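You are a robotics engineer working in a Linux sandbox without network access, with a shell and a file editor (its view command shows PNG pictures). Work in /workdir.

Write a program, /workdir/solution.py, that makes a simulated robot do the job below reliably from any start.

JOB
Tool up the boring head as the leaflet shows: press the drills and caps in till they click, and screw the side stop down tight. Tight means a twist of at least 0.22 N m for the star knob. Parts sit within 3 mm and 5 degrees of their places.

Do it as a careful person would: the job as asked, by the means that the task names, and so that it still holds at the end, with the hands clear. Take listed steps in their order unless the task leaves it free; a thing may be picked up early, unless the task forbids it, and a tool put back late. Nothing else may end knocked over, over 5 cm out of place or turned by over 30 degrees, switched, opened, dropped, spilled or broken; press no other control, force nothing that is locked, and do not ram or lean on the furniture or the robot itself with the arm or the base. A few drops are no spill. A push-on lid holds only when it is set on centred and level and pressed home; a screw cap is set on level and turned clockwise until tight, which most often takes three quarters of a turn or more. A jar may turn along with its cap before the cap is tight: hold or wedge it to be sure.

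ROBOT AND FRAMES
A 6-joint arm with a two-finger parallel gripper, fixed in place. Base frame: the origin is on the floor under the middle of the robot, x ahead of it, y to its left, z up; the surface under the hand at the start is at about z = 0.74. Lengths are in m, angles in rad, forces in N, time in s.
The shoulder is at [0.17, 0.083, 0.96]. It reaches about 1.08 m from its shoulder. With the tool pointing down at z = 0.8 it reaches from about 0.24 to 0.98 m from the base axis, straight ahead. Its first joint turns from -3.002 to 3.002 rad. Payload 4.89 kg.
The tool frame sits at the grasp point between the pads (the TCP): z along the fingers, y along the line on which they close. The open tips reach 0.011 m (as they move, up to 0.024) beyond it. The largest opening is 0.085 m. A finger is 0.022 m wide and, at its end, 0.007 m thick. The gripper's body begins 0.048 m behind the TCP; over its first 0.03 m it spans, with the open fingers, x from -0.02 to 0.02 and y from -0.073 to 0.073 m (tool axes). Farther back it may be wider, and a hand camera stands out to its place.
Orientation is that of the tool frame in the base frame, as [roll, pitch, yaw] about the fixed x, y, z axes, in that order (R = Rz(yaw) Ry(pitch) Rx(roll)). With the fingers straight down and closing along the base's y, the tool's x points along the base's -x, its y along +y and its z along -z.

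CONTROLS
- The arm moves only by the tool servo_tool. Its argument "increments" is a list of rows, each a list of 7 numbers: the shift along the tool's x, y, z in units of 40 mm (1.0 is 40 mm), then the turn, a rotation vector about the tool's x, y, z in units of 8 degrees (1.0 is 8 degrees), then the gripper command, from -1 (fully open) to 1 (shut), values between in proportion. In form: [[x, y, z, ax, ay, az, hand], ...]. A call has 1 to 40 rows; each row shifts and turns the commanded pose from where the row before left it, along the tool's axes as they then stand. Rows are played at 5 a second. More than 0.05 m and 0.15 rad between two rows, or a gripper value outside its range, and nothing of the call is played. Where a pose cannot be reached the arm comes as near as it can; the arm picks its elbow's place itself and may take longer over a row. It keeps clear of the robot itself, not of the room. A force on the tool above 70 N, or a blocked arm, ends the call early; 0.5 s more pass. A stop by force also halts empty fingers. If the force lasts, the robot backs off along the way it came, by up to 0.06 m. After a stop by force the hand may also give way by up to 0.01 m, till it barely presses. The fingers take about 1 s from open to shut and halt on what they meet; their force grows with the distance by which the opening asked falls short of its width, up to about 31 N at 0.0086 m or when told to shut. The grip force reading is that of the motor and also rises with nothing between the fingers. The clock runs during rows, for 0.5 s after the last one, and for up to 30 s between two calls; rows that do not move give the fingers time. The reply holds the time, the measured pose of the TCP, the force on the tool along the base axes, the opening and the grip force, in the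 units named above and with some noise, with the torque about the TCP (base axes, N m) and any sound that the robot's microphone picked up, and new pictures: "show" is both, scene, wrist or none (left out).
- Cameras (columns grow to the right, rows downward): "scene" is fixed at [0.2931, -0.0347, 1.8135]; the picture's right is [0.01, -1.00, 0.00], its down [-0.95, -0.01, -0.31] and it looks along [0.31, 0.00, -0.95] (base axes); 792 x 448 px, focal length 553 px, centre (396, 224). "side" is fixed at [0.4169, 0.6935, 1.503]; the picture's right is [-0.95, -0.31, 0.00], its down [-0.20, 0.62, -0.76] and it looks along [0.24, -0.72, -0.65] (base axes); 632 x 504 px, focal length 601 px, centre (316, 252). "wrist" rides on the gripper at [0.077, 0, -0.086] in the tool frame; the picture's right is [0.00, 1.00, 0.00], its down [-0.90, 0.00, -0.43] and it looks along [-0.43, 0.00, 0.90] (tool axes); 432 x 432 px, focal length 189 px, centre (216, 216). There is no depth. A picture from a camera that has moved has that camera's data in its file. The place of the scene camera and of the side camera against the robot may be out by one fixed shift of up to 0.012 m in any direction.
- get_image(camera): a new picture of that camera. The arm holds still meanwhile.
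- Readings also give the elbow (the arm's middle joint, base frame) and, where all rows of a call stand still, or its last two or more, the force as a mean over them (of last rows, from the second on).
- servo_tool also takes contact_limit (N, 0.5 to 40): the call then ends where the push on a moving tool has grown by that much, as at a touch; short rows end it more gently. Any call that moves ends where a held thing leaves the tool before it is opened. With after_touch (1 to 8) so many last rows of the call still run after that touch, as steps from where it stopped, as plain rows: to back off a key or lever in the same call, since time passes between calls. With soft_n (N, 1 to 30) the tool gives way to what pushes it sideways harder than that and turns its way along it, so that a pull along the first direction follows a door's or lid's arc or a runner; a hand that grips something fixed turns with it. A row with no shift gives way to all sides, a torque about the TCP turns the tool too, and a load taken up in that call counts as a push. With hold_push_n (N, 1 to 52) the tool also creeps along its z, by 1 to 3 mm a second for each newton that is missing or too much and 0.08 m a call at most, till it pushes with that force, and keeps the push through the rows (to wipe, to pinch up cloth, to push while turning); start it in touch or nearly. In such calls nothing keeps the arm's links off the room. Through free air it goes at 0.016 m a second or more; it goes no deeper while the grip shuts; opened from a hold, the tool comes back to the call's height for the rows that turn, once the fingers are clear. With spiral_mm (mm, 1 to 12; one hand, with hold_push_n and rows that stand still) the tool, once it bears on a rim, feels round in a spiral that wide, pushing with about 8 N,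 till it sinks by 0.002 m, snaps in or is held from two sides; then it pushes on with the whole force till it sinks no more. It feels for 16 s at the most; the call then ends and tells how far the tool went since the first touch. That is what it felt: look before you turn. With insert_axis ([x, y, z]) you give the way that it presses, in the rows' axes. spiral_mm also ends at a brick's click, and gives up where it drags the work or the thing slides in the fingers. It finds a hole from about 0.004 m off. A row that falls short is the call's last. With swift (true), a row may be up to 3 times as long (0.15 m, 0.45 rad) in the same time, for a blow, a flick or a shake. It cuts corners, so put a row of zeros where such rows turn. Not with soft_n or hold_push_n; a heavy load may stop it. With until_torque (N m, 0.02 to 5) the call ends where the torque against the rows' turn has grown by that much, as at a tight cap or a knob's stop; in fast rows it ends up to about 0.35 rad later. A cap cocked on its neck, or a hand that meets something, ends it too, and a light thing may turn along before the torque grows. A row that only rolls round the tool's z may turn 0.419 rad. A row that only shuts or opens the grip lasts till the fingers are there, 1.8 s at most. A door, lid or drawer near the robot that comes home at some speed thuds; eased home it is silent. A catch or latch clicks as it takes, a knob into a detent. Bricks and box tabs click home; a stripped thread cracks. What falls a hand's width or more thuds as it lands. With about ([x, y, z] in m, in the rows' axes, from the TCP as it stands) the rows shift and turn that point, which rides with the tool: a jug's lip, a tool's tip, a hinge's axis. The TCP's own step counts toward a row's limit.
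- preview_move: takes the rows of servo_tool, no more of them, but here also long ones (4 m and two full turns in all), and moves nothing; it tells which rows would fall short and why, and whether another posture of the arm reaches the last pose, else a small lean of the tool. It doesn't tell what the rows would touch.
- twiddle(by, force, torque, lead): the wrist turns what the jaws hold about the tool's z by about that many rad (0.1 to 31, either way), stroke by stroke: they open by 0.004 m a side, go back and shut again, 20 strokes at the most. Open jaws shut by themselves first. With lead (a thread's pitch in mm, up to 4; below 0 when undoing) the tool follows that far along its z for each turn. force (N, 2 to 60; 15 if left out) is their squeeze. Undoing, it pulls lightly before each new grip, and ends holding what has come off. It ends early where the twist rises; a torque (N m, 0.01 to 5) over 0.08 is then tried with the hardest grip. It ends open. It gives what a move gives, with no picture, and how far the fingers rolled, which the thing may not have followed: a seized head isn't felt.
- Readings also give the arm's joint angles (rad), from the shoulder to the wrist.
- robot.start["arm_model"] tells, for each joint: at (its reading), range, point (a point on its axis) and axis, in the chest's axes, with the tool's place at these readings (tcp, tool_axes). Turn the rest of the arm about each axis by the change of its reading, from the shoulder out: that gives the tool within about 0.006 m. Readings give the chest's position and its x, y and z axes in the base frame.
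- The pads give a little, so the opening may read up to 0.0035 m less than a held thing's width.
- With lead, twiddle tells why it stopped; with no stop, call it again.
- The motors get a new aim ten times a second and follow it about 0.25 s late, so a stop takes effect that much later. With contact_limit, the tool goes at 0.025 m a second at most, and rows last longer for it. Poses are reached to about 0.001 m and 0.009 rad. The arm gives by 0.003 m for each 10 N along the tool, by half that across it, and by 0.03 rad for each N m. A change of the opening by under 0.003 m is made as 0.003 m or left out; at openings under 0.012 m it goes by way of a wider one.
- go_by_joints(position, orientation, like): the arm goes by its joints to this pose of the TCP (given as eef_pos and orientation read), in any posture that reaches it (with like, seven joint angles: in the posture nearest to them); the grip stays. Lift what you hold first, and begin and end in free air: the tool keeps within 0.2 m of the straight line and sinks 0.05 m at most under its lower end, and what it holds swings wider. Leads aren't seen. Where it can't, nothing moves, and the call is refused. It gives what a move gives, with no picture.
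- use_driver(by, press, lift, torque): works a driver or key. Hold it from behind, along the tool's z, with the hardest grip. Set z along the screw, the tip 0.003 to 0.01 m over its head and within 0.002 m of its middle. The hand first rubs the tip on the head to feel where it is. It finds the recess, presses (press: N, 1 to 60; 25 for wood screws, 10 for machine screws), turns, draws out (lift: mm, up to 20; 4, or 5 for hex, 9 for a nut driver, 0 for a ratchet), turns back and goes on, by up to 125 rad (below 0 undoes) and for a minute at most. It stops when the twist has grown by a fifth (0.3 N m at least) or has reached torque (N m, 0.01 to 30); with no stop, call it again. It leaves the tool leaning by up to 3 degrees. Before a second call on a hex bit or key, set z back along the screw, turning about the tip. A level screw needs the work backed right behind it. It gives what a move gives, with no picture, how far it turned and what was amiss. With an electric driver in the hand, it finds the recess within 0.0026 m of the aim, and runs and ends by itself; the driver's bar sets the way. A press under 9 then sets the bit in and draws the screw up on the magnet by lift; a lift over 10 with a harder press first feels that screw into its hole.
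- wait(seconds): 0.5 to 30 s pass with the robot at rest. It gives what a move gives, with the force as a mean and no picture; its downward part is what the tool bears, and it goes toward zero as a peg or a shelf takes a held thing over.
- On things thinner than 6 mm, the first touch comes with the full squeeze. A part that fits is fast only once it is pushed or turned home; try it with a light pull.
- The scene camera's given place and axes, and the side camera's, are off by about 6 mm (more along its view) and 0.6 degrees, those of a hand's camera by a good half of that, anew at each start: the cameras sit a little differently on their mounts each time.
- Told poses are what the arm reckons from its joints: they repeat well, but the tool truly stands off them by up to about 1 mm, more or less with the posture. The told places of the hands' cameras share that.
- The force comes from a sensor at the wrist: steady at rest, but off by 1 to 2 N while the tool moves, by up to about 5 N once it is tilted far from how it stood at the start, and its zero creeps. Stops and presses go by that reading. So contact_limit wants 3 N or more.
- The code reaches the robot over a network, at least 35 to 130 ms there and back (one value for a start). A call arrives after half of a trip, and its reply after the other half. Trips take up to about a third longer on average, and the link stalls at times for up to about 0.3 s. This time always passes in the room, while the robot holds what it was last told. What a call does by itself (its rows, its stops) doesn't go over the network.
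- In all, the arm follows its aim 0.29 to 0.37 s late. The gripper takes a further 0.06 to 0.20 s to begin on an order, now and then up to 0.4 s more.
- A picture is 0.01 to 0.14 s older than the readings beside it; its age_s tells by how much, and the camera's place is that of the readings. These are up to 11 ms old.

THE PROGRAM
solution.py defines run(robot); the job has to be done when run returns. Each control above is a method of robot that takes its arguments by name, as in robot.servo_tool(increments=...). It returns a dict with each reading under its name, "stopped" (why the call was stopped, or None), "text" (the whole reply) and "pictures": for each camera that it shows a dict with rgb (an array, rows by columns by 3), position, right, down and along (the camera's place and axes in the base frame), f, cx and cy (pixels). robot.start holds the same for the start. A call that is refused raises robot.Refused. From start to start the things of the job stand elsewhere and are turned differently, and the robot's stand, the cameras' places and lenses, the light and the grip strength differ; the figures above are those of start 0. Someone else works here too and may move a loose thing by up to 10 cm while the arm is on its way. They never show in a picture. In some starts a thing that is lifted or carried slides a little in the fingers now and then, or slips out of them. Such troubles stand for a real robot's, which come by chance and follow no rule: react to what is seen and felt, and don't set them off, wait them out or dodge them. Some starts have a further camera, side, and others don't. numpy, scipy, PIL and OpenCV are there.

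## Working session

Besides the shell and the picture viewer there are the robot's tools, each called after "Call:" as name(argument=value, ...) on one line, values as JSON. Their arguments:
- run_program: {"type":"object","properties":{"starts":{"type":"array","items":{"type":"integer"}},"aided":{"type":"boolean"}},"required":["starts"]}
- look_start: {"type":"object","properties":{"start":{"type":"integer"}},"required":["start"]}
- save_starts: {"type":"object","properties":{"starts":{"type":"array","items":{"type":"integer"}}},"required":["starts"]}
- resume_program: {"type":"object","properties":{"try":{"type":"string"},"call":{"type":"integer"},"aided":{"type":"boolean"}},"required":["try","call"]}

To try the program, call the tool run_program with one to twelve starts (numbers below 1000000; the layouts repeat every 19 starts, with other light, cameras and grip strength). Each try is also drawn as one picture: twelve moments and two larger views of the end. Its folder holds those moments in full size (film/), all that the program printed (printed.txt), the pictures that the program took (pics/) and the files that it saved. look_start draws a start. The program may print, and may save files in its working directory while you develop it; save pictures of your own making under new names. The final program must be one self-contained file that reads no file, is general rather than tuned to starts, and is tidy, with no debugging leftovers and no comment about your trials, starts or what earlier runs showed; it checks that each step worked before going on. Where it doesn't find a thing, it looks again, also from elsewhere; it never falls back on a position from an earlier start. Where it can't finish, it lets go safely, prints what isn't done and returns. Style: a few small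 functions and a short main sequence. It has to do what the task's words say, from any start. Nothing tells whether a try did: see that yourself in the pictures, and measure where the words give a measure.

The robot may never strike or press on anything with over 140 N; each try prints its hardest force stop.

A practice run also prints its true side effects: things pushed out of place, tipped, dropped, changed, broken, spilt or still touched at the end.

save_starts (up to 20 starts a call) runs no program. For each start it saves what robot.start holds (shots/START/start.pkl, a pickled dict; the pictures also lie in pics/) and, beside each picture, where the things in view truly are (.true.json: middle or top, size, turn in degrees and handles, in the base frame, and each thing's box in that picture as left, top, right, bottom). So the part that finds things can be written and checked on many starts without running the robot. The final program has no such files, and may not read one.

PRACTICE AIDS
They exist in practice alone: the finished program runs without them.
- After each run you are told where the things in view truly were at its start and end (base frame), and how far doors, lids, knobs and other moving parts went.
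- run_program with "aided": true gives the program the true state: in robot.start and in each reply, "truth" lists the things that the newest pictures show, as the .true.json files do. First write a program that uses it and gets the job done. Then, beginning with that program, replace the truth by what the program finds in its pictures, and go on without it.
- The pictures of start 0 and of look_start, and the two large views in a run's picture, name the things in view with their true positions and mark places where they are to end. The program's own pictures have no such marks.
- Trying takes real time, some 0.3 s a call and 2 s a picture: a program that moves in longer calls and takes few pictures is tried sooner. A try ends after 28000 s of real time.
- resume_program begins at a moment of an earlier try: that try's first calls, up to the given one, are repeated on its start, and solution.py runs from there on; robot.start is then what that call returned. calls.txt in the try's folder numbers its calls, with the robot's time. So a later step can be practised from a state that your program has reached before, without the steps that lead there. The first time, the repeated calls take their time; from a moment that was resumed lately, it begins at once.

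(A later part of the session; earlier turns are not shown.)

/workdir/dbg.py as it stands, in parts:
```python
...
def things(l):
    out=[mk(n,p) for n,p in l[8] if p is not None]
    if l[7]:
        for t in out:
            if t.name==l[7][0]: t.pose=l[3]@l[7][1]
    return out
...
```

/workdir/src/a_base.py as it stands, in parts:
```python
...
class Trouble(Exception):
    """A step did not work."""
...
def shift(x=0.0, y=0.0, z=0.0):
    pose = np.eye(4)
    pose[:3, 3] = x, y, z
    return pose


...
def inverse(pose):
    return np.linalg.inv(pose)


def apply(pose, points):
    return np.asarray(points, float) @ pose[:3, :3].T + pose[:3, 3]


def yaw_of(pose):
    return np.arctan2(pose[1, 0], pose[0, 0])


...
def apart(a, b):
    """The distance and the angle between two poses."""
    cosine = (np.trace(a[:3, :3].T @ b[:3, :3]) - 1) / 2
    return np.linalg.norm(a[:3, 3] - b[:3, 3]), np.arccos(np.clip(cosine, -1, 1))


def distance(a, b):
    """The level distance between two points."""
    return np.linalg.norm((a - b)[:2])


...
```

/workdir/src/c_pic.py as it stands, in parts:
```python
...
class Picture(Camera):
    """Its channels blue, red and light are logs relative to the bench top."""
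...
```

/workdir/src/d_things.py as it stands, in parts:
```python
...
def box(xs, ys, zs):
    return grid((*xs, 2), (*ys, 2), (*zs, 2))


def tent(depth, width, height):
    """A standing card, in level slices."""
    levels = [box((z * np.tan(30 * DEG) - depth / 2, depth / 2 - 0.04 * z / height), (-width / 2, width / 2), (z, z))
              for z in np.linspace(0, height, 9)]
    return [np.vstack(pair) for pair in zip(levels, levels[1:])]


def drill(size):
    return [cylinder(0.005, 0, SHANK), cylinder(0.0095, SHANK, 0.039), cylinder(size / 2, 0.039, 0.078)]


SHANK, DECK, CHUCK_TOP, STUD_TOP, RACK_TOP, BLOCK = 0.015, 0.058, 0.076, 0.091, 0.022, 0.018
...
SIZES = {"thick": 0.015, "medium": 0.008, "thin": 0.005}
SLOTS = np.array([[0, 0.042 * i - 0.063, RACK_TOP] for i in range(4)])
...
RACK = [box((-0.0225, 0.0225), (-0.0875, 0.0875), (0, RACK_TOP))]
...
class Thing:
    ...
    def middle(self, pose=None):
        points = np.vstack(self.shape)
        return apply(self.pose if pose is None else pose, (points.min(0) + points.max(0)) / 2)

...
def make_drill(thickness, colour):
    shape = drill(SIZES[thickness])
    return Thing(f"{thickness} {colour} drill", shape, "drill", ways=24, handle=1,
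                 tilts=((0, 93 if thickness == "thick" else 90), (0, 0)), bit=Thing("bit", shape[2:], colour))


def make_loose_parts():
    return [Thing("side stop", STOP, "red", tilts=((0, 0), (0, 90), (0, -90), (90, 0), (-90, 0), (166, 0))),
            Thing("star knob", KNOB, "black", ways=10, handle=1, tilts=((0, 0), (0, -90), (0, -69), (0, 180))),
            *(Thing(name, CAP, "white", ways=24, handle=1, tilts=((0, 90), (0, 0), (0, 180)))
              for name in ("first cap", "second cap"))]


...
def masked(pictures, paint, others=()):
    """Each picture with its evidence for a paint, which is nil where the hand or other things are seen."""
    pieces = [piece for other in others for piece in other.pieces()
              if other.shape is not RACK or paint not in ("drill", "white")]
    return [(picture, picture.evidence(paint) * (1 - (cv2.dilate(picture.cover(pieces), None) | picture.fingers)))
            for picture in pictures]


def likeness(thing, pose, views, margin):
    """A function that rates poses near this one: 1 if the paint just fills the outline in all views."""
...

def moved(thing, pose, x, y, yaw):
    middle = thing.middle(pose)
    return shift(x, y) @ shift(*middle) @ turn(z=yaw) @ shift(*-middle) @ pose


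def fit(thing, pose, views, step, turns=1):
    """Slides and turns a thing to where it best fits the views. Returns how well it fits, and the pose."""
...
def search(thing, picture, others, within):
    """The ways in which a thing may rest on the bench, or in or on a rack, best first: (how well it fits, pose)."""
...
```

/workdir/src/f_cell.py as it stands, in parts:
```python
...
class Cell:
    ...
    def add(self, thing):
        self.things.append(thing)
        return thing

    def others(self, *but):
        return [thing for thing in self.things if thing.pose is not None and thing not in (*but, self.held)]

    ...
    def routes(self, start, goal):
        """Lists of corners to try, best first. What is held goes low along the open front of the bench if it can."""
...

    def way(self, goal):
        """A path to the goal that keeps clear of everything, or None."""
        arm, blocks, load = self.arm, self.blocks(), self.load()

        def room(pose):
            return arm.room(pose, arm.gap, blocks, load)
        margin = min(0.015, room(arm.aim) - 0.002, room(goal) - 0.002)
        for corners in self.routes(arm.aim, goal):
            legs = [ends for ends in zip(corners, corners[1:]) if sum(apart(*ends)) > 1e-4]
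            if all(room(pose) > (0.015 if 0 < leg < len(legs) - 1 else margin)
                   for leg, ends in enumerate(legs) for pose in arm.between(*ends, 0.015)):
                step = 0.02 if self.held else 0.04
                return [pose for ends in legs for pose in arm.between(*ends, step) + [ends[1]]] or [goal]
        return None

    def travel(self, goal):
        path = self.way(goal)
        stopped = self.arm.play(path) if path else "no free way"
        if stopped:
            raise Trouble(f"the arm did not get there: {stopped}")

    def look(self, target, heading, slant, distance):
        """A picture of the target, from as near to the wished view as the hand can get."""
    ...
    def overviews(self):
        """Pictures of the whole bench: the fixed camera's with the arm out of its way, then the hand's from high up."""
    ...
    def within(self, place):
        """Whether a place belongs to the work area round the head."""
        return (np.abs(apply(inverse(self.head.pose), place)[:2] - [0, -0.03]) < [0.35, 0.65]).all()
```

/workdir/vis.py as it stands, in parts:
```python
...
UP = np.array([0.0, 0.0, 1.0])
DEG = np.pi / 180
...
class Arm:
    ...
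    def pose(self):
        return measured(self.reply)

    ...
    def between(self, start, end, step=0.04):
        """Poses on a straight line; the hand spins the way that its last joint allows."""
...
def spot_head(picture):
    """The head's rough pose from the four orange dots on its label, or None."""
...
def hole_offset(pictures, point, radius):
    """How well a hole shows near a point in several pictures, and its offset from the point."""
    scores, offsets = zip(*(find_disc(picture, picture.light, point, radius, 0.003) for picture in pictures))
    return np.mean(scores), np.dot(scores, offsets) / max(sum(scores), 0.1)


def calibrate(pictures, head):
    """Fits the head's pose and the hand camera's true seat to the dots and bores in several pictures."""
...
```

```bash
cd /workdir && grep -n -i "left the tool\|slipped" runs/012_start*/dev.txt | cut -c1-220; sed -n 1,60p runs/012_start1/dev.txt | cut -c1-200
```

```text
runs/012_start1/dev.txt:84:  54 servo n=19  t=111 p=[0.8048, 0.0835, 0.891] err=[-70.3, -26.0, -2.7] a=0.065 gap=0.0 F=[-1, 0, 0] row 15: the held thing left the tool; the commanded pose is now the measured one thud T:in
runs/012_start1/dev.txt:85:< bring TROUBLE the arm did not get there: stopped in row 15: the held thing left the tool; the commanded pose is now the measured one
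runs/012_start1/dev.txt:86:Trying again: the arm did not get there: stopped in row 15: the held thing left the tool; the commanded pose is now the measured one.
runs/012_start1/dev.txt:218:  139 servo n=29  t=257 p=[0.8065, -0.0285, 0.8875] err=[-67.5, -38.3, -7.6] a=0.278 gap=0.0 F=[-1, -1, 0] row 23: the held thing left the tool; the commanded pose is now the measured one thud
runs/012_start1/dev.txt:219:< bring TROUBLE the arm did not get there: stopped in row 23: the held thing left the tool; the commanded pose is now the measured one
runs/012_start1/dev.txt:220:Trying again: the arm did not get there: stopped in row 23: the held thing left the tool; the commanded pose is now the measured one.
runs/012_start1/dev.txt:429:  262 servo n=24  t=490 p=[0.8448, -0.0206, 0.8951] err=[-30.4, 0.7, -0.8] a=0.003 gap=0.0 F=[-2, 0, 0] row 23: the held thing left the tool; the commanded pose is now the measured one thud T:
runs/012_start1/dev.txt:430:< bring TROUBLE the arm did not get there: stopped in row 23: the held thing left the tool; the commanded pose is now the measured one
runs/012_start1/dev.txt:431:Trying again: the arm did not get there: stopped in row 23: the held thing left the tool; the commanded pose is now the measured one.
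runs/012_start3/dev.txt:36:  26 servo n=12  t=54 p=[0.8127, 0.2174, 0.8949] err=[-62.0, -18.6, -0.3] a=0.005 gap=0.0 F=[0, 0, 0] row 10: the held thing left the tool; the commanded pose is now the measured one thud T:inh
runs/012_start3/dev.txt:37:< bring TROUBLE the arm did not get there: stopped in row 10: the held thing left the tool; the commanded pose is now the measured one
runs/012_start3/dev.txt:38:Trying again: the arm did not get there: stopped in row 10: the held thing left the tool; the commanded pose is now the measured one.
runs/012_start3/dev.txt:371:  192 servo n=18  t=374 p=[0.6705, 0.1479, 0.8305] err=[-204.9, 188.4, -42.1] a=0.693 gap=0.0 F=[-1, 0, 0] row 8: the held thing left the tool; the commanded pose is now the measured one  T:in
runs/012_start3/dev.txt:372:< bring TROUBLE the arm did not get there: stopped in row 8: the held thing left the tool; the commanded pose is now the measured one
runs/012_start3/dev.txt:373:Trying again: the arm did not get there: stopped in row 8: the held thing left the tool; the commanded pose is now the measured one.
runs/012_start6/dev.txt:164:  100 servo n=16  t=208 p=[0.7859, -0.3076, 0.8243] err=[-39.5, -320.4, -69.2] a=0.010 gap=0.0 F=[0, 0, -1] row 4: the held thing left the tool; the commanded pose is now the measured one  T:i
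runs/012_start6/dev.txt:165:< bring TROUBLE the arm did not get there: stopped in row 4: the held thing left the tool; the commanded pose is now the measured one
runs/012_start6/dev.txt:166:Trying again: the arm did not get there: stopped in row 4: the held thing left the tool; the commanded pose is now the measured one.
runs/012_start9/dev.txt:107:  67 servo n=1  t=136 p=[0.9481, 0.3272, 0.8256] err=[0.3, 0.2, -0.2] a=0.003 gap=7.7 F=[0, -1, 0] row 1: the held thing left the tool; the commanded pose is now the measured one  T:inhand err
runs/012_start9/dev.txt:108:  68 servo n=18  t=138 p=[0.8824, 0.3008, 0.8267] err=[-42.4, 405.4, -69.0] a=1.047 gap=0.0 F=[0, 0, 1] row 4: the held thing left the tool; the commanded pose is now the measured one  T:inhan
runs/012_start9/dev.txt:109:< bring TROUBLE the arm did not get there: stopped in row 4: the held thing left the tool; the commanded pose is now the measured one
runs/012_start9/dev.txt:110:Trying again: the arm did not get there: stopped in row 4: the held thing left the tool; the commanded pose is now the measured one.
> survey 
  1 servo n=9  t=3 p=[0.4345, 0.4038, 1.0803] err=[0.2, 0.7, 0.3] a=0.003 gap=85.3 F=[0, -1, 0]  
  2 pic scene
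  3 servo n=18  t=9 p=[0.9037, 0.0184, 0.8689] err=[0.1, 0.3, 0.4] a=0.004 gap=85.3 F=[0, 1, 0]  
  4 pic wrist
  5 servo n=13  t=13 p=[0.8819, 0.0883, 0.8691] err=[0.4, 0.7, 0.6] a=0.005 gap=85.3 F=[0, 0, 0]  
  6 pic wrist
  7 servo n=14  t=17 p=[0.8644, 0.0187, 0.8593] err=[0.6, 0.4, 0.4] a=0.003 gap=85.3 F=[-1, 1, 1]  
  8 pic wrist
  9 servo n=14  t=20 p=[0.8811, -0.0701, 0.8685] err=[0.5, 1.0, -0.0] a=0.005 gap=85.3 F=[0, 0, 0]  
  10 pic wrist
  11 servo n=13  t=24 p=[0.8786, -0.0609, 0.8591] err=[0.0, 0.9, -0.5] a=0.002 gap=85.3 F=[0, 0, 1]  
  12 pic wrist
  13 servo n=12  t=32 p=[0.8793, -0.325, 0.8473] err=[-0.1, 0.3, -0.4] a=0.006 gap=85.3 F=[-1, 0, 1]  
  14 pic wrist
  15 servo n=10  t=35 p=[0.8791, -0.3032, 0.8471] err=[-0.3, 0.6, -0.6] a=0.004 gap=85.3 F=[-1, 0, -1]  
  16 pic wrist
  17 servo n=21  t=40 p=[0.8794, 0.3058, 0.8474] err=[1.2, 0.3, -0.3] a=0.004 gap=85.3 F=[-1, 0, 1]  
  18 pic wrist
  19 servo n=10  t=43 p=[0.8797, 0.3273, 0.8471] err=[1.5, 0.2, -0.6] a=0.006 gap=85.3 F=[-1, -1, 0]  
  20 pic wrist
< survey [0.8752 0.0291 0.7407] -0.005639872827391068 [('head', [0.0, -27.5]), ('leaflet', [299.7, -210.9]), ('set-up card', [258.9, 218.7]), ('rack', [25.8, -342.9]), ('rack', [25.0, 287.1]), ('side 
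> bring thick black drill
> locate thick black drill
< locate  [0.9003 0.2953 0.786 ]
> next_move thick black drill
< last=True leans 0 0 width 18.8 open 34.8 goal [0.8752 0.1411 0.8017] cpu 0.1
> take thick black drill
  21 servo n=19  t=48 p=[0.9015, 0.2955, 0.8608] err=[1.2, 0.2, -0.2] a=0.005 gap=34.6 F=[0, 0, 0]  
> still_there thick black drill
  22 pic wrist
< still_there True [0.9003 0.2953 0.786 ]
  23 servo n=2 {'contact_limit': 8} t=52 p=[0.901, 0.2956, 0.7894] err=[0.7, 0.3, 0.4] a=0.003 gap=34.6 F=[0, 0, 1]  
  24 servo n=1  t=53 p=[0.9007, 0.2958, 0.7892] err=[0.4, 0.5, 0.2] a=0.004 gap=18.7 F=[-2, 0, 1]  
  25 servo n=1  t=54 p=[0.9007, 0.2954, 0.824] err=[0.4, 0.1, -0.0] a=0.003 gap=18.7 F=[-1, 0, -1]   T:inhand err tool[1.3, -1.5, -0.2] tilt 0 yaw -89.0
  26 servo n=12  t=58 p=[0.8749, 0.1419, 0.8936] err=[-0.7, 0.2, -0.3] a=0.005 gap=18.7 F=[-1, 0, -1]   T:inhand err tool[1.0, -1.1, 0.4] tilt 0 yaw -90.0
  27 pic wrist T:inhand err tool[1.0, -1.1, -0.6] tilt 0 yaw -90.0
  28 servo n=2 {'contact_limit': 8} t=61 p=[0.8754, 0.1416, 0.8443] err=[-0.2, -0.1, 2.4] a=0.005 gap=18.7 F=[-2, 1, 0] row 2: TOUCH  T:inhand err tool[1.0, -0.5, 0.1] tilt 0 yaw -90.0
> let_go 
  29 servo n=1  t=63 p=[0.876, 0.1411, 0.8444] err=[0.6, -0.5, 0.1] a=0.011 gap=26.6 F=[0, 0, 1]   T:inhand err tool[0.8, 0.3, 0.2] tilt 0 yaw -89.0
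  30 servo n=2  t=64 p=[0.8761, 0.1412, 0.9152] err=[0.7, -0.4, -0.4] a=0.011 gap=26.6 F=[-1, 0, 0]  
> press thick black drill
  31 servo n=1  t=66 p=[0.8761, 0.1412, 0.9153] err=[0.0, 0.0, 0.1] a=0.000 gap=0.0 F=[-1, 0, 0]  
  32 servo n=2  t=67 p=[0.8752, 0.141, 0.9191] err=[-0.0, -0.1, 0.4] a=0.007 gap=0.0 F=[0, 0, -1]  
  33 servo n=2 {'contact_limit': 20} t=69 p=[0.8762, 0.1416, 0.903] err=[1.0, 0.5, 24.3] a=0.010 gap=0.0 F=[-1, 0, 2] row 2: TOUCH snap
  34 servo n=1  t=70 p=[0.8743, 0.1412, 0.9183] err=[-0.9, 0.1, -0.4] a=0.008 gap=0.0 F=[0, 0, -1]  
> bring thick orange drill
> locate thick orange drill
< locate  [ 0.9009 -0.2928  0.786 ]
> next_move thick orange drill
< last=True leans 0 0 width 18.8 open 34.8 goal [ 0.8752 -0.0829  0.8017] cpu 0.1
> take thick orange drill
  35 servo n=25  t=76 p=[0.8978, -0.2931, 0.8628] err=[-3.1, -0.3, 1.8] a=0.009 gap=34.9 F=[0, 0, 0]  
> still_there thick orange drill
  36 pic wrist
< still_there True [ 0.9009 -0.2928  0.786 ]
  37 servo n=2 {'contact_limit': 8} t=80 p=[0.9011, -0.2928, 0.789] err=[0.2, 0.0, -0.0] a=0.006 gap=34.9 F=[-1, 0, 1]  
  38 servo n=1  t=82 p=[0.9009, -0.2929, 0.7891] err=[-0.0, -0.1, 0.1] a=0.006 gap=18.7 F=[-2, 0, 1]  
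  39 servo n=1  t=82 p=[0.9017, -0.2929, 0.8235] err=[0.8, -0.1, -0.5] a=0.006 gap=18.7 F=[-1, 0, -2]   T:inhand err tool[-1.0, -1.0, -0.6] tilt 0 yaw -89.0
  40 servo n=13  t=86 p=[0.8748, -0.0827, 0.8943] err=[-0.3, 0.3, 0.5] a=0.001 gap=18.7 F=[-1, 0, -1]   T:inhand err tool[-1.4, -0.2, 0.2] tilt 0 yaw -89.0
```

```bash
cd /workdir && python - <<'EOF'
import re
p='src/f_cell.py'; s=open(p).read()
a=s.index('    def way(self, goal):'); b=s.index('    def travel(self, goal):')
s=s[:a]+'''    def way(self, goal):
        """A path to the goal that keeps clear of everything, or None."""
        arm, blocks, load = self.arm, self.blocks(), self.load()
        ends = [(end, arm.room(end, arm.gap, blocks, load)) for end in (arm.aim, goal)]

        def free(pose):
            margins = [room - 0.002 for end, room in ends if apart(pose, end)[0] < 0.06]
            return arm.room(pose, arm.gap, blocks, load) > min([0.015] + margins)
        for corners in self.routes(arm.aim, goal) if ends[1][1] > 0 else ():
            legs = [leg for leg in zip(corners, corners[1:]) if sum(apart(*leg)) > 1e-4]
            if all(free(pose) for leg in legs for pose in arm.between(*leg, 0.015)):
                step = 0.02 if self.held else 0.04
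                return [pose for leg in legs for pose in arm.between(*leg, step) + [leg[1]]] or [goal]
        return None

'''+s[b:]
open(p,'w').write(s)
EOF
cat > src/g_survey.py <<'EOF'


# ---------------------------------------------------------------- the survey

def find_cards(cell, picture):
    for name, shape in (("leaflet", tent(0.193, 0.42, 0.265)), ("set-up card", tent(0.143, 0.36, 0.179))):
        card = Thing(name, shape, "paper")
        views = masked([picture], card.paint, cell.others())
        score, card.pose = max((fit(card, cell.head.pose @ shift(0.24, y), views, 0.03)
                                for y in np.linspace(-0.45, 0.45, 10)), key=first)
        if score < 0.6:
            raise Trouble(f"the {name} is not to be seen")
        cell.add(card)


def find_head(cell):
    """Finds the head and the cards, and calibrates both cameras on the head. Returns a picture of the bench."""
    cell.head.pose = spot_head(Picture(cell.robot.start["pictures"]["scene"]))
    for overview in cell.overviews():
        cell.things[1:] = []
        rough = spot_head(overview)
        if rough is None:
            continue
        try:
            cell.head.pose = rough
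            find_cards(cell, overview)
            views = ((0, 0, 15), (0.04, 75, 15), (0, 0, 45), (-0.06, -75, 15), (-0.08, 0, 25))
            pictures = [cell.look(apply(rough, [0, y, CHUCK_TOP]), yaw_of(rough) + swing * DEG, slant * DEG, 0.15)
                        for y, swing, slant in views]
            near = next((pose for pose in map(spot_head, pictures) if pose is not None), rough)
            cell.head.pose, cell.hand_fix = calibrate(pictures, near)
        except Trouble:
            continue
        correction = cell.head.pose @ inverse(rough)
        for card in cell.things[1:]:
            card.pose = correction @ card.pose
        overview.pose = correction @ overview.pose
        cell.scene_fix = inverse(overview.told) @ overview.pose
        return overview
    raise Trouble("the head was not found")


def sight(cell, thing, picture, near=None):
    """The poses in which a picture shows a thing, best first: (score, pose). Nearness to a place may count too."""
    def far(place):
        return 0 if near is None else distance(place, near)
    found = search(thing, picture, cell.others(thing), lambda place: cell.within(place) and far(place) < 0.14)
    found = [(score - far(thing.middle(pose)), pose) for score, pose in found if score > 0.6]
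    return sorted(found, key=first, reverse=True)


def seek(cell, thing, pictures=()):
    """Looks for a thing whose place isn't known: in these pictures, then all over the bench."""
    thing.pose = None
    for picture in chain(pictures, cell.overviews()):
        for _, thing.pose in sight(cell, thing, picture):
            return
    raise Trouble(f"the {thing.name} was not found")


def survey_rack(cell, rack):
    """Measures a rack. Returns the pictures that show it."""
    pictures = [cell.look(rack.middle() + 0.02 * UP, yaw_of(cell.head.pose) + swing, 35 * DEG, 0.19)
                for swing in (0.45, -0.45)]
    for step in (0.004, 0.001):
        drills = [Thing("drill", drill(0.015), None, rack.pose @ shift(*slot - SHANK * UP)) for slot in SLOTS]
        score, rack.pose = fit(rack, rack.pose, masked(pictures, rack.paint, cell.others(rack) + drills), step)
    if score < 0.6:
        raise Trouble("a rack is not where it seemed to be")
    return pictures


def survey_drills(cell, racks):
    """Tells which drill stands in which slot of the racks."""
    drills = [make_drill(*kind) for kind in product(SIZES, ("black", "orange"))]
    pictures = [survey_rack(cell, rack) for rack in racks]
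    scores = np.zeros((len(drills), len(racks), len(SLOTS)))
    for d, r, s in np.ndindex(scores.shape):
        scores[d, r, s] = shows(pictures[r], drills[d].bit, racks[r].pose @ shift(*SLOTS[s] - SHANK * UP))
    for rack, shown, empty in zip(racks, pictures, scores.max(0).argmin(1)):
        rack.pose = shift(*hole_offset(shown, apply(rack.pose, SLOTS[empty]), 0.0053)[1]) @ rack.pose
    cell.slots = [rack.pose @ shift(*slot - SHANK * UP) for rack in racks for slot in SLOTS]
    scores = scores.reshape(len(drills), -1)
    for d, s in zip(*linear_sum_assignment(-scores)):
        if scores[d, s] > 0.15:
            drills[d].pose, drills[d].seated = cell.slots[s], True
    return [cell.add(one) for one in drills]


def survey(cell):
    """Finds everything."""
    overview = find_head(cell)
    racks, loose = [Thing("rack", RACK, "brown") for _ in range(2)], make_loose_parts()
    for thing in racks + loose:
        seek(cell, cell.add(thing), [overview])
    cell.parts = {part.name: part for part in loose + survey_drills(cell, racks)}
EOF
python - <<'EOF'
p='/workdir/src/d_things.py'; s=open(p).read()
s=s.replace('''def moved(thing, pose, x, y, yaw):''','''def shows(pictures, thing, pose):
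    """How well pictures show a thing at a pose."""
    return likeness(thing, pose, masked(pictures, thing.paint), 0.005)(pose)


def moved(thing, pose, x, y, yaw):''')
open(p,'w').write(s)
EOF
cat drops.py t_drop.py | head -80
```

```text
from vis import *
import pickle, glob, re
def cases():
    out=[]
    for d in sorted(glob.glob('runs/016_start*')):
        s=int(d.split('start')[1]); L={l[0]:l for l in pickle.load(open(d+'/log.pkl','rb'))}
        lines=open(d+'/dev.txt').read().split('\n')
        for i,l in enumerate(lines):
            if l.startswith('DROP'):
                name=re.match(r'DROP (\D+) \d',l).group(1)
                pics=lambda ls:[int(x.split()[0]) for x in ls if ' pic ' in x]
                before=pics(lines[i-3:i]); j=i+1
                while j<len(lines) and lines[j].startswith('  ') and j<i+(3 if 'drill' in name else 5): j+=1
                after=pics(lines[i+1:j])
                if not after: continue
                rel=np.array(eval(re.search(r'-> (\[.*?\])',l).group(1)))/1e3
                head=L[after[0]][8][0][1]; c=apply(head,rel)
                t=min(L[after[0]][9],key=lambda t:np.linalg.norm(t['centre']-c))
                out.append(dict(s=s,name=name,high=L[before[0]],scene=L[before[1]],close=[L[n] for n in after],centre=np.array(t['centre']),tilt=t['tilt'],yaw=t['yaw'],rel=rel,truth=L[after[0]][9]))
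    return out
if __name__=='__main__':
    pickle.dump(cases(),open('drops.pkl','wb'))
from dbg import *
import time
C=pickle.load(open('drops.pkl','rb'))
def tilt(p): return round(np.degrees(np.arccos(np.clip(p[2,2],-1,1))))
for c in C:
    if sys.argv[1] not in c['name']: continue
    near=min([distance(np.array(t['centre']),c['centre']) for t in c['truth'] if t['name']!='leaflet' and np.linalg.norm(t['centre']-c['centre'])>1e-3 and t['centre'][2]<0.76]+[1])
    if 'drill' in c['name'] and (near<0.06 or c['centre'][2]>0.81): continue
    part=mk(c['name']); out=[]
    for key in sys.argv[2].split(','):
        l=c[key] if key!='close' else c['close'][0]
        others=[t for t in things(l) if t.name!=c['name']]
        t0=time.time(); p=pic(l)
        f=search(part,p,others,lambda q:distance(q,c['centre'])<0.04)
        if not f: out.append(f'{key} none'); continue
        e=(part.middle(f[0][1])-c['centre'])*1e3
        o=f"{key} {f[0][0]:.2f} t{tilt(f[0][1])} e{np.round(e).astype(int).tolist()}"+(f" ({f[1][0]:.2f} t{tilt(f[1][1])})" if len(f)>1 else '')
        if key=='close' and len(c['close'])>1:
            views=masked([p,pic(c['close'][1])],part.paint,others)
            g=sorted([fit(part,q,views,0.002) for _,q in f],key=first,reverse=True)
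            e=(part.middle(g[0][1])-c['centre'])*1e3
            fr=fit_freely(part,g[0][1],views)
            o+=f" two {g[0][0]:.2f} t{tilt(g[0][1])} e{np.round(e).astype(int).tolist()} ({g[1][0]:.2f} t{tilt(g[1][1])}) free {fr[0]:.2f} t{tilt(fr[1])} e{np.round((part.middle(fr[1])-c['centre'])*1e3).astype(int).tolist()}"
        out.append(o)
    print(c['s'],''.join(w[0] for w in c['name'].split()),f"T{c['tilt']} z{c['centre'][2]*1e3-740:.0f}",' | '.join(out))
```

```bash
cd /workdir && sed -i 's/    return grid((\*xs, 2), (\*ys, 2), (\*zs, 2))/    return grid((*xs, 3), (*ys, 3), (*zs, 2))/' src/d_things.py && cat src/[a-g]_*.py > vis.py && (python t_drop.py cap close | cut -c1-170; python t_drop.py knob close | cut -c1-170)
```

```text
0 sc T90 z10 close 0.94 t90 e[-1, -1, 0] (0.80 t0) two 0.89 t90 e[-1, 0, 0] (0.66 t180) free 0.91 t89 e[-1, -1, 2]
10 sc T90 z10 close 0.95 t90 e[1, -1, 0] (0.79 t0) two 0.90 t90 e[1, -1, 0] (0.71 t180) free 0.90 t90 e[1, -1, 1]
12 fc T90 z10 close 0.95 t90 e[0, 0, 0] (0.78 t0) two 0.90 t90 e[0, 0, 0] (0.65 t180) free 0.91 t90 e[0, 0, 2]
12 sc T90 z10 close 0.95 t90 e[0, 1, 0] (0.77 t0) two 0.89 t90 e[0, 1, 0] (0.64 t180) free 0.90 t91 e[0, 0, 2]
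13 fc T90 z10 close 0.93 t90 e[1, 0, 0] (0.78 t0) two 0.87 t90 e[1, 0, 0] (0.61 t180) free 0.91 t90 e[1, 0, 2]
13 sc T90 z10 close 0.93 t90 e[1, 0, 0] (0.78 t0) two 0.89 t90 e[1, 1, 0] (0.64 t180) free 0.90 t90 e[1, 0, 1]
14 fc T90 z10 close 0.91 t90 e[2, 0, 0] (0.77 t180) two 0.90 t90 e[1, 1, 0] (0.67 t180) free 0.91 t95 e[1, 0, 1]
14 sc T90 z10 close 0.95 t90 e[1, 0, 0] (0.77 t0) two 0.88 t90 e[1, 1, 0] (0.63 t180) free 0.88 t93 e[1, 1, 1]
17 fc T90 z10 close 0.93 t90 e[1, 0, 0] (0.79 t180) two 0.82 t90 e[1, 0, 0] (0.58 t180) free 0.82 t88 e[1, 0, 1]
17 sc T90 z10 close 0.90 t90 e[1, 0, 0] (0.81 t180) two 0.79 t90 e[1, 0, 0] (0.64 t180) free 0.78 t92 e[1, 0, 1]
2 fc T90 z10 close 0.94 t90 e[-2, -1, 0] (0.78 t0) two 0.92 t90 e[-1, 0, 0] (0.65 t180) free 0.95 t91 e[-2, -1, 2]
4 fc T90 z10 close 0.94 t90 e[1, 0, 0] (0.77 t0) two 0.89 t90 e[1, 1, 0] (0.64 t180) free 0.89 t88 e[1, 0, 0]
4 sc T180 z16 close 0.93 t180 e[0, 1, 0] (0.92 t0) two 0.83 t180 e[0, 1, 0] (0.78 t0) free 0.89 t169 e[0, 1, 3]
5 fc T90 z10 close 0.93 t90 e[0, 0, 0] (0.77 t0) two 0.89 t90 e[0, 1, 0] (0.63 t180) free 0.89 t89 e[0, 1, 0]
5 sc T90 z10 close 0.94 t90 e[1, -1, 0] (0.79 t0) two 0.91 t90 e[1, 0, 0] (0.65 t180) free 0.94 t93 e[1, -1, 2]
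7 fc T90 z10 close 0.92 t90 e[0, 0, 0] (0.79 t180) two 0.89 t90 e[0, 0, 0] (0.74 t180) free 0.90 t88 e[0, 0, 1]
7 sc T90 z10 close 0.94 t90 e[0, -1, 0] (0.79 t0) two 0.93 t90 e[0, -1, 0] (0.68 t180) free 0.94 t88 e[0, -1, 1]
8 sc T90 z10 close 0.89 t90 e[0, -1, 0] (0.79 t180) two 0.85 t90 e[0, -1, 0] (0.67 t180) free 0.86 t98 e[1, -1, 2]
0 sk T180 z16 close 0.89 t180 e[0, 3, 0] (0.78 t0) two 0.92 t180 e[0, 3, 0] (0.67 t69) free 0.92 t179 e[0, 3, 0]
10 sk T180 z16 close 0.88 t180 e[-2, 1, 0] (0.77 t0) two 0.90 t180 e[-1, 1, 0] (0.70 t69) free 0.91 t178 e[-1, 1, 1]
12 sk T90 z16 close 0.91 t90 e[-1, 0, 2] (0.86 t69) two 0.92 t90 e[-1, 0, 2] (0.83 t69) free 0.92 t91 e[-1, 1, 1]
13 sk T90 z16 close 0.88 t90 e[0, 1, 2] (0.82 t69) two 0.90 t90 e[0, 1, 2] (0.78 t69) free 0.92 t95 e[0, 1, 1]
14 sk T180 z16 close 0.88 t180 e[1, -2, 0] (0.80 t0) two 0.91 t180 e[2, -2, 0] (0.65 t69) free 0.92 t178 e[2, -2, 1]
15 sk T90 z17 close 0.88 t90 e[-2, 1, 1] (0.80 t69) two 0.88 t90 e[-2, 1, 1] (0.75 t69) free 0.90 t96 e[-2, 2, 2]
2 sk T180 z16 close 0.90 t180 e[1, -1, 0] (0.76 t0)
4 sk T69 z16 close 0.85 t90 e[3, -1, 2] (0.83 t69) two 0.85 t69 e[2, 0, 0] (0.71 t90) free 0.88 t74 e[2, 0, -1]
5 sk T69 z14 close 0.90 t90 e[-3, -1, 4] (0.89 t69) two 0.90 t69 e[-1, -1, 2] (0.84 t90) free 0.90 t71 e[-1, -1, 1]
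7 sk T180 z16 close 0.90 t180 e[1, -3, 0] (0.77 t0) two 0.91 t180 e[2, -3, 0] (0.65 t69) free 0.92 t178 e[1, -3, 0]
8 sk T90 z16 close 0.90 t90 e[0, -1, 2] (0.80 t69) two 0.91 t90 e[0, -1, 2] (0.75 t69) free 0.91 t90 e[0, -1, 2]
```

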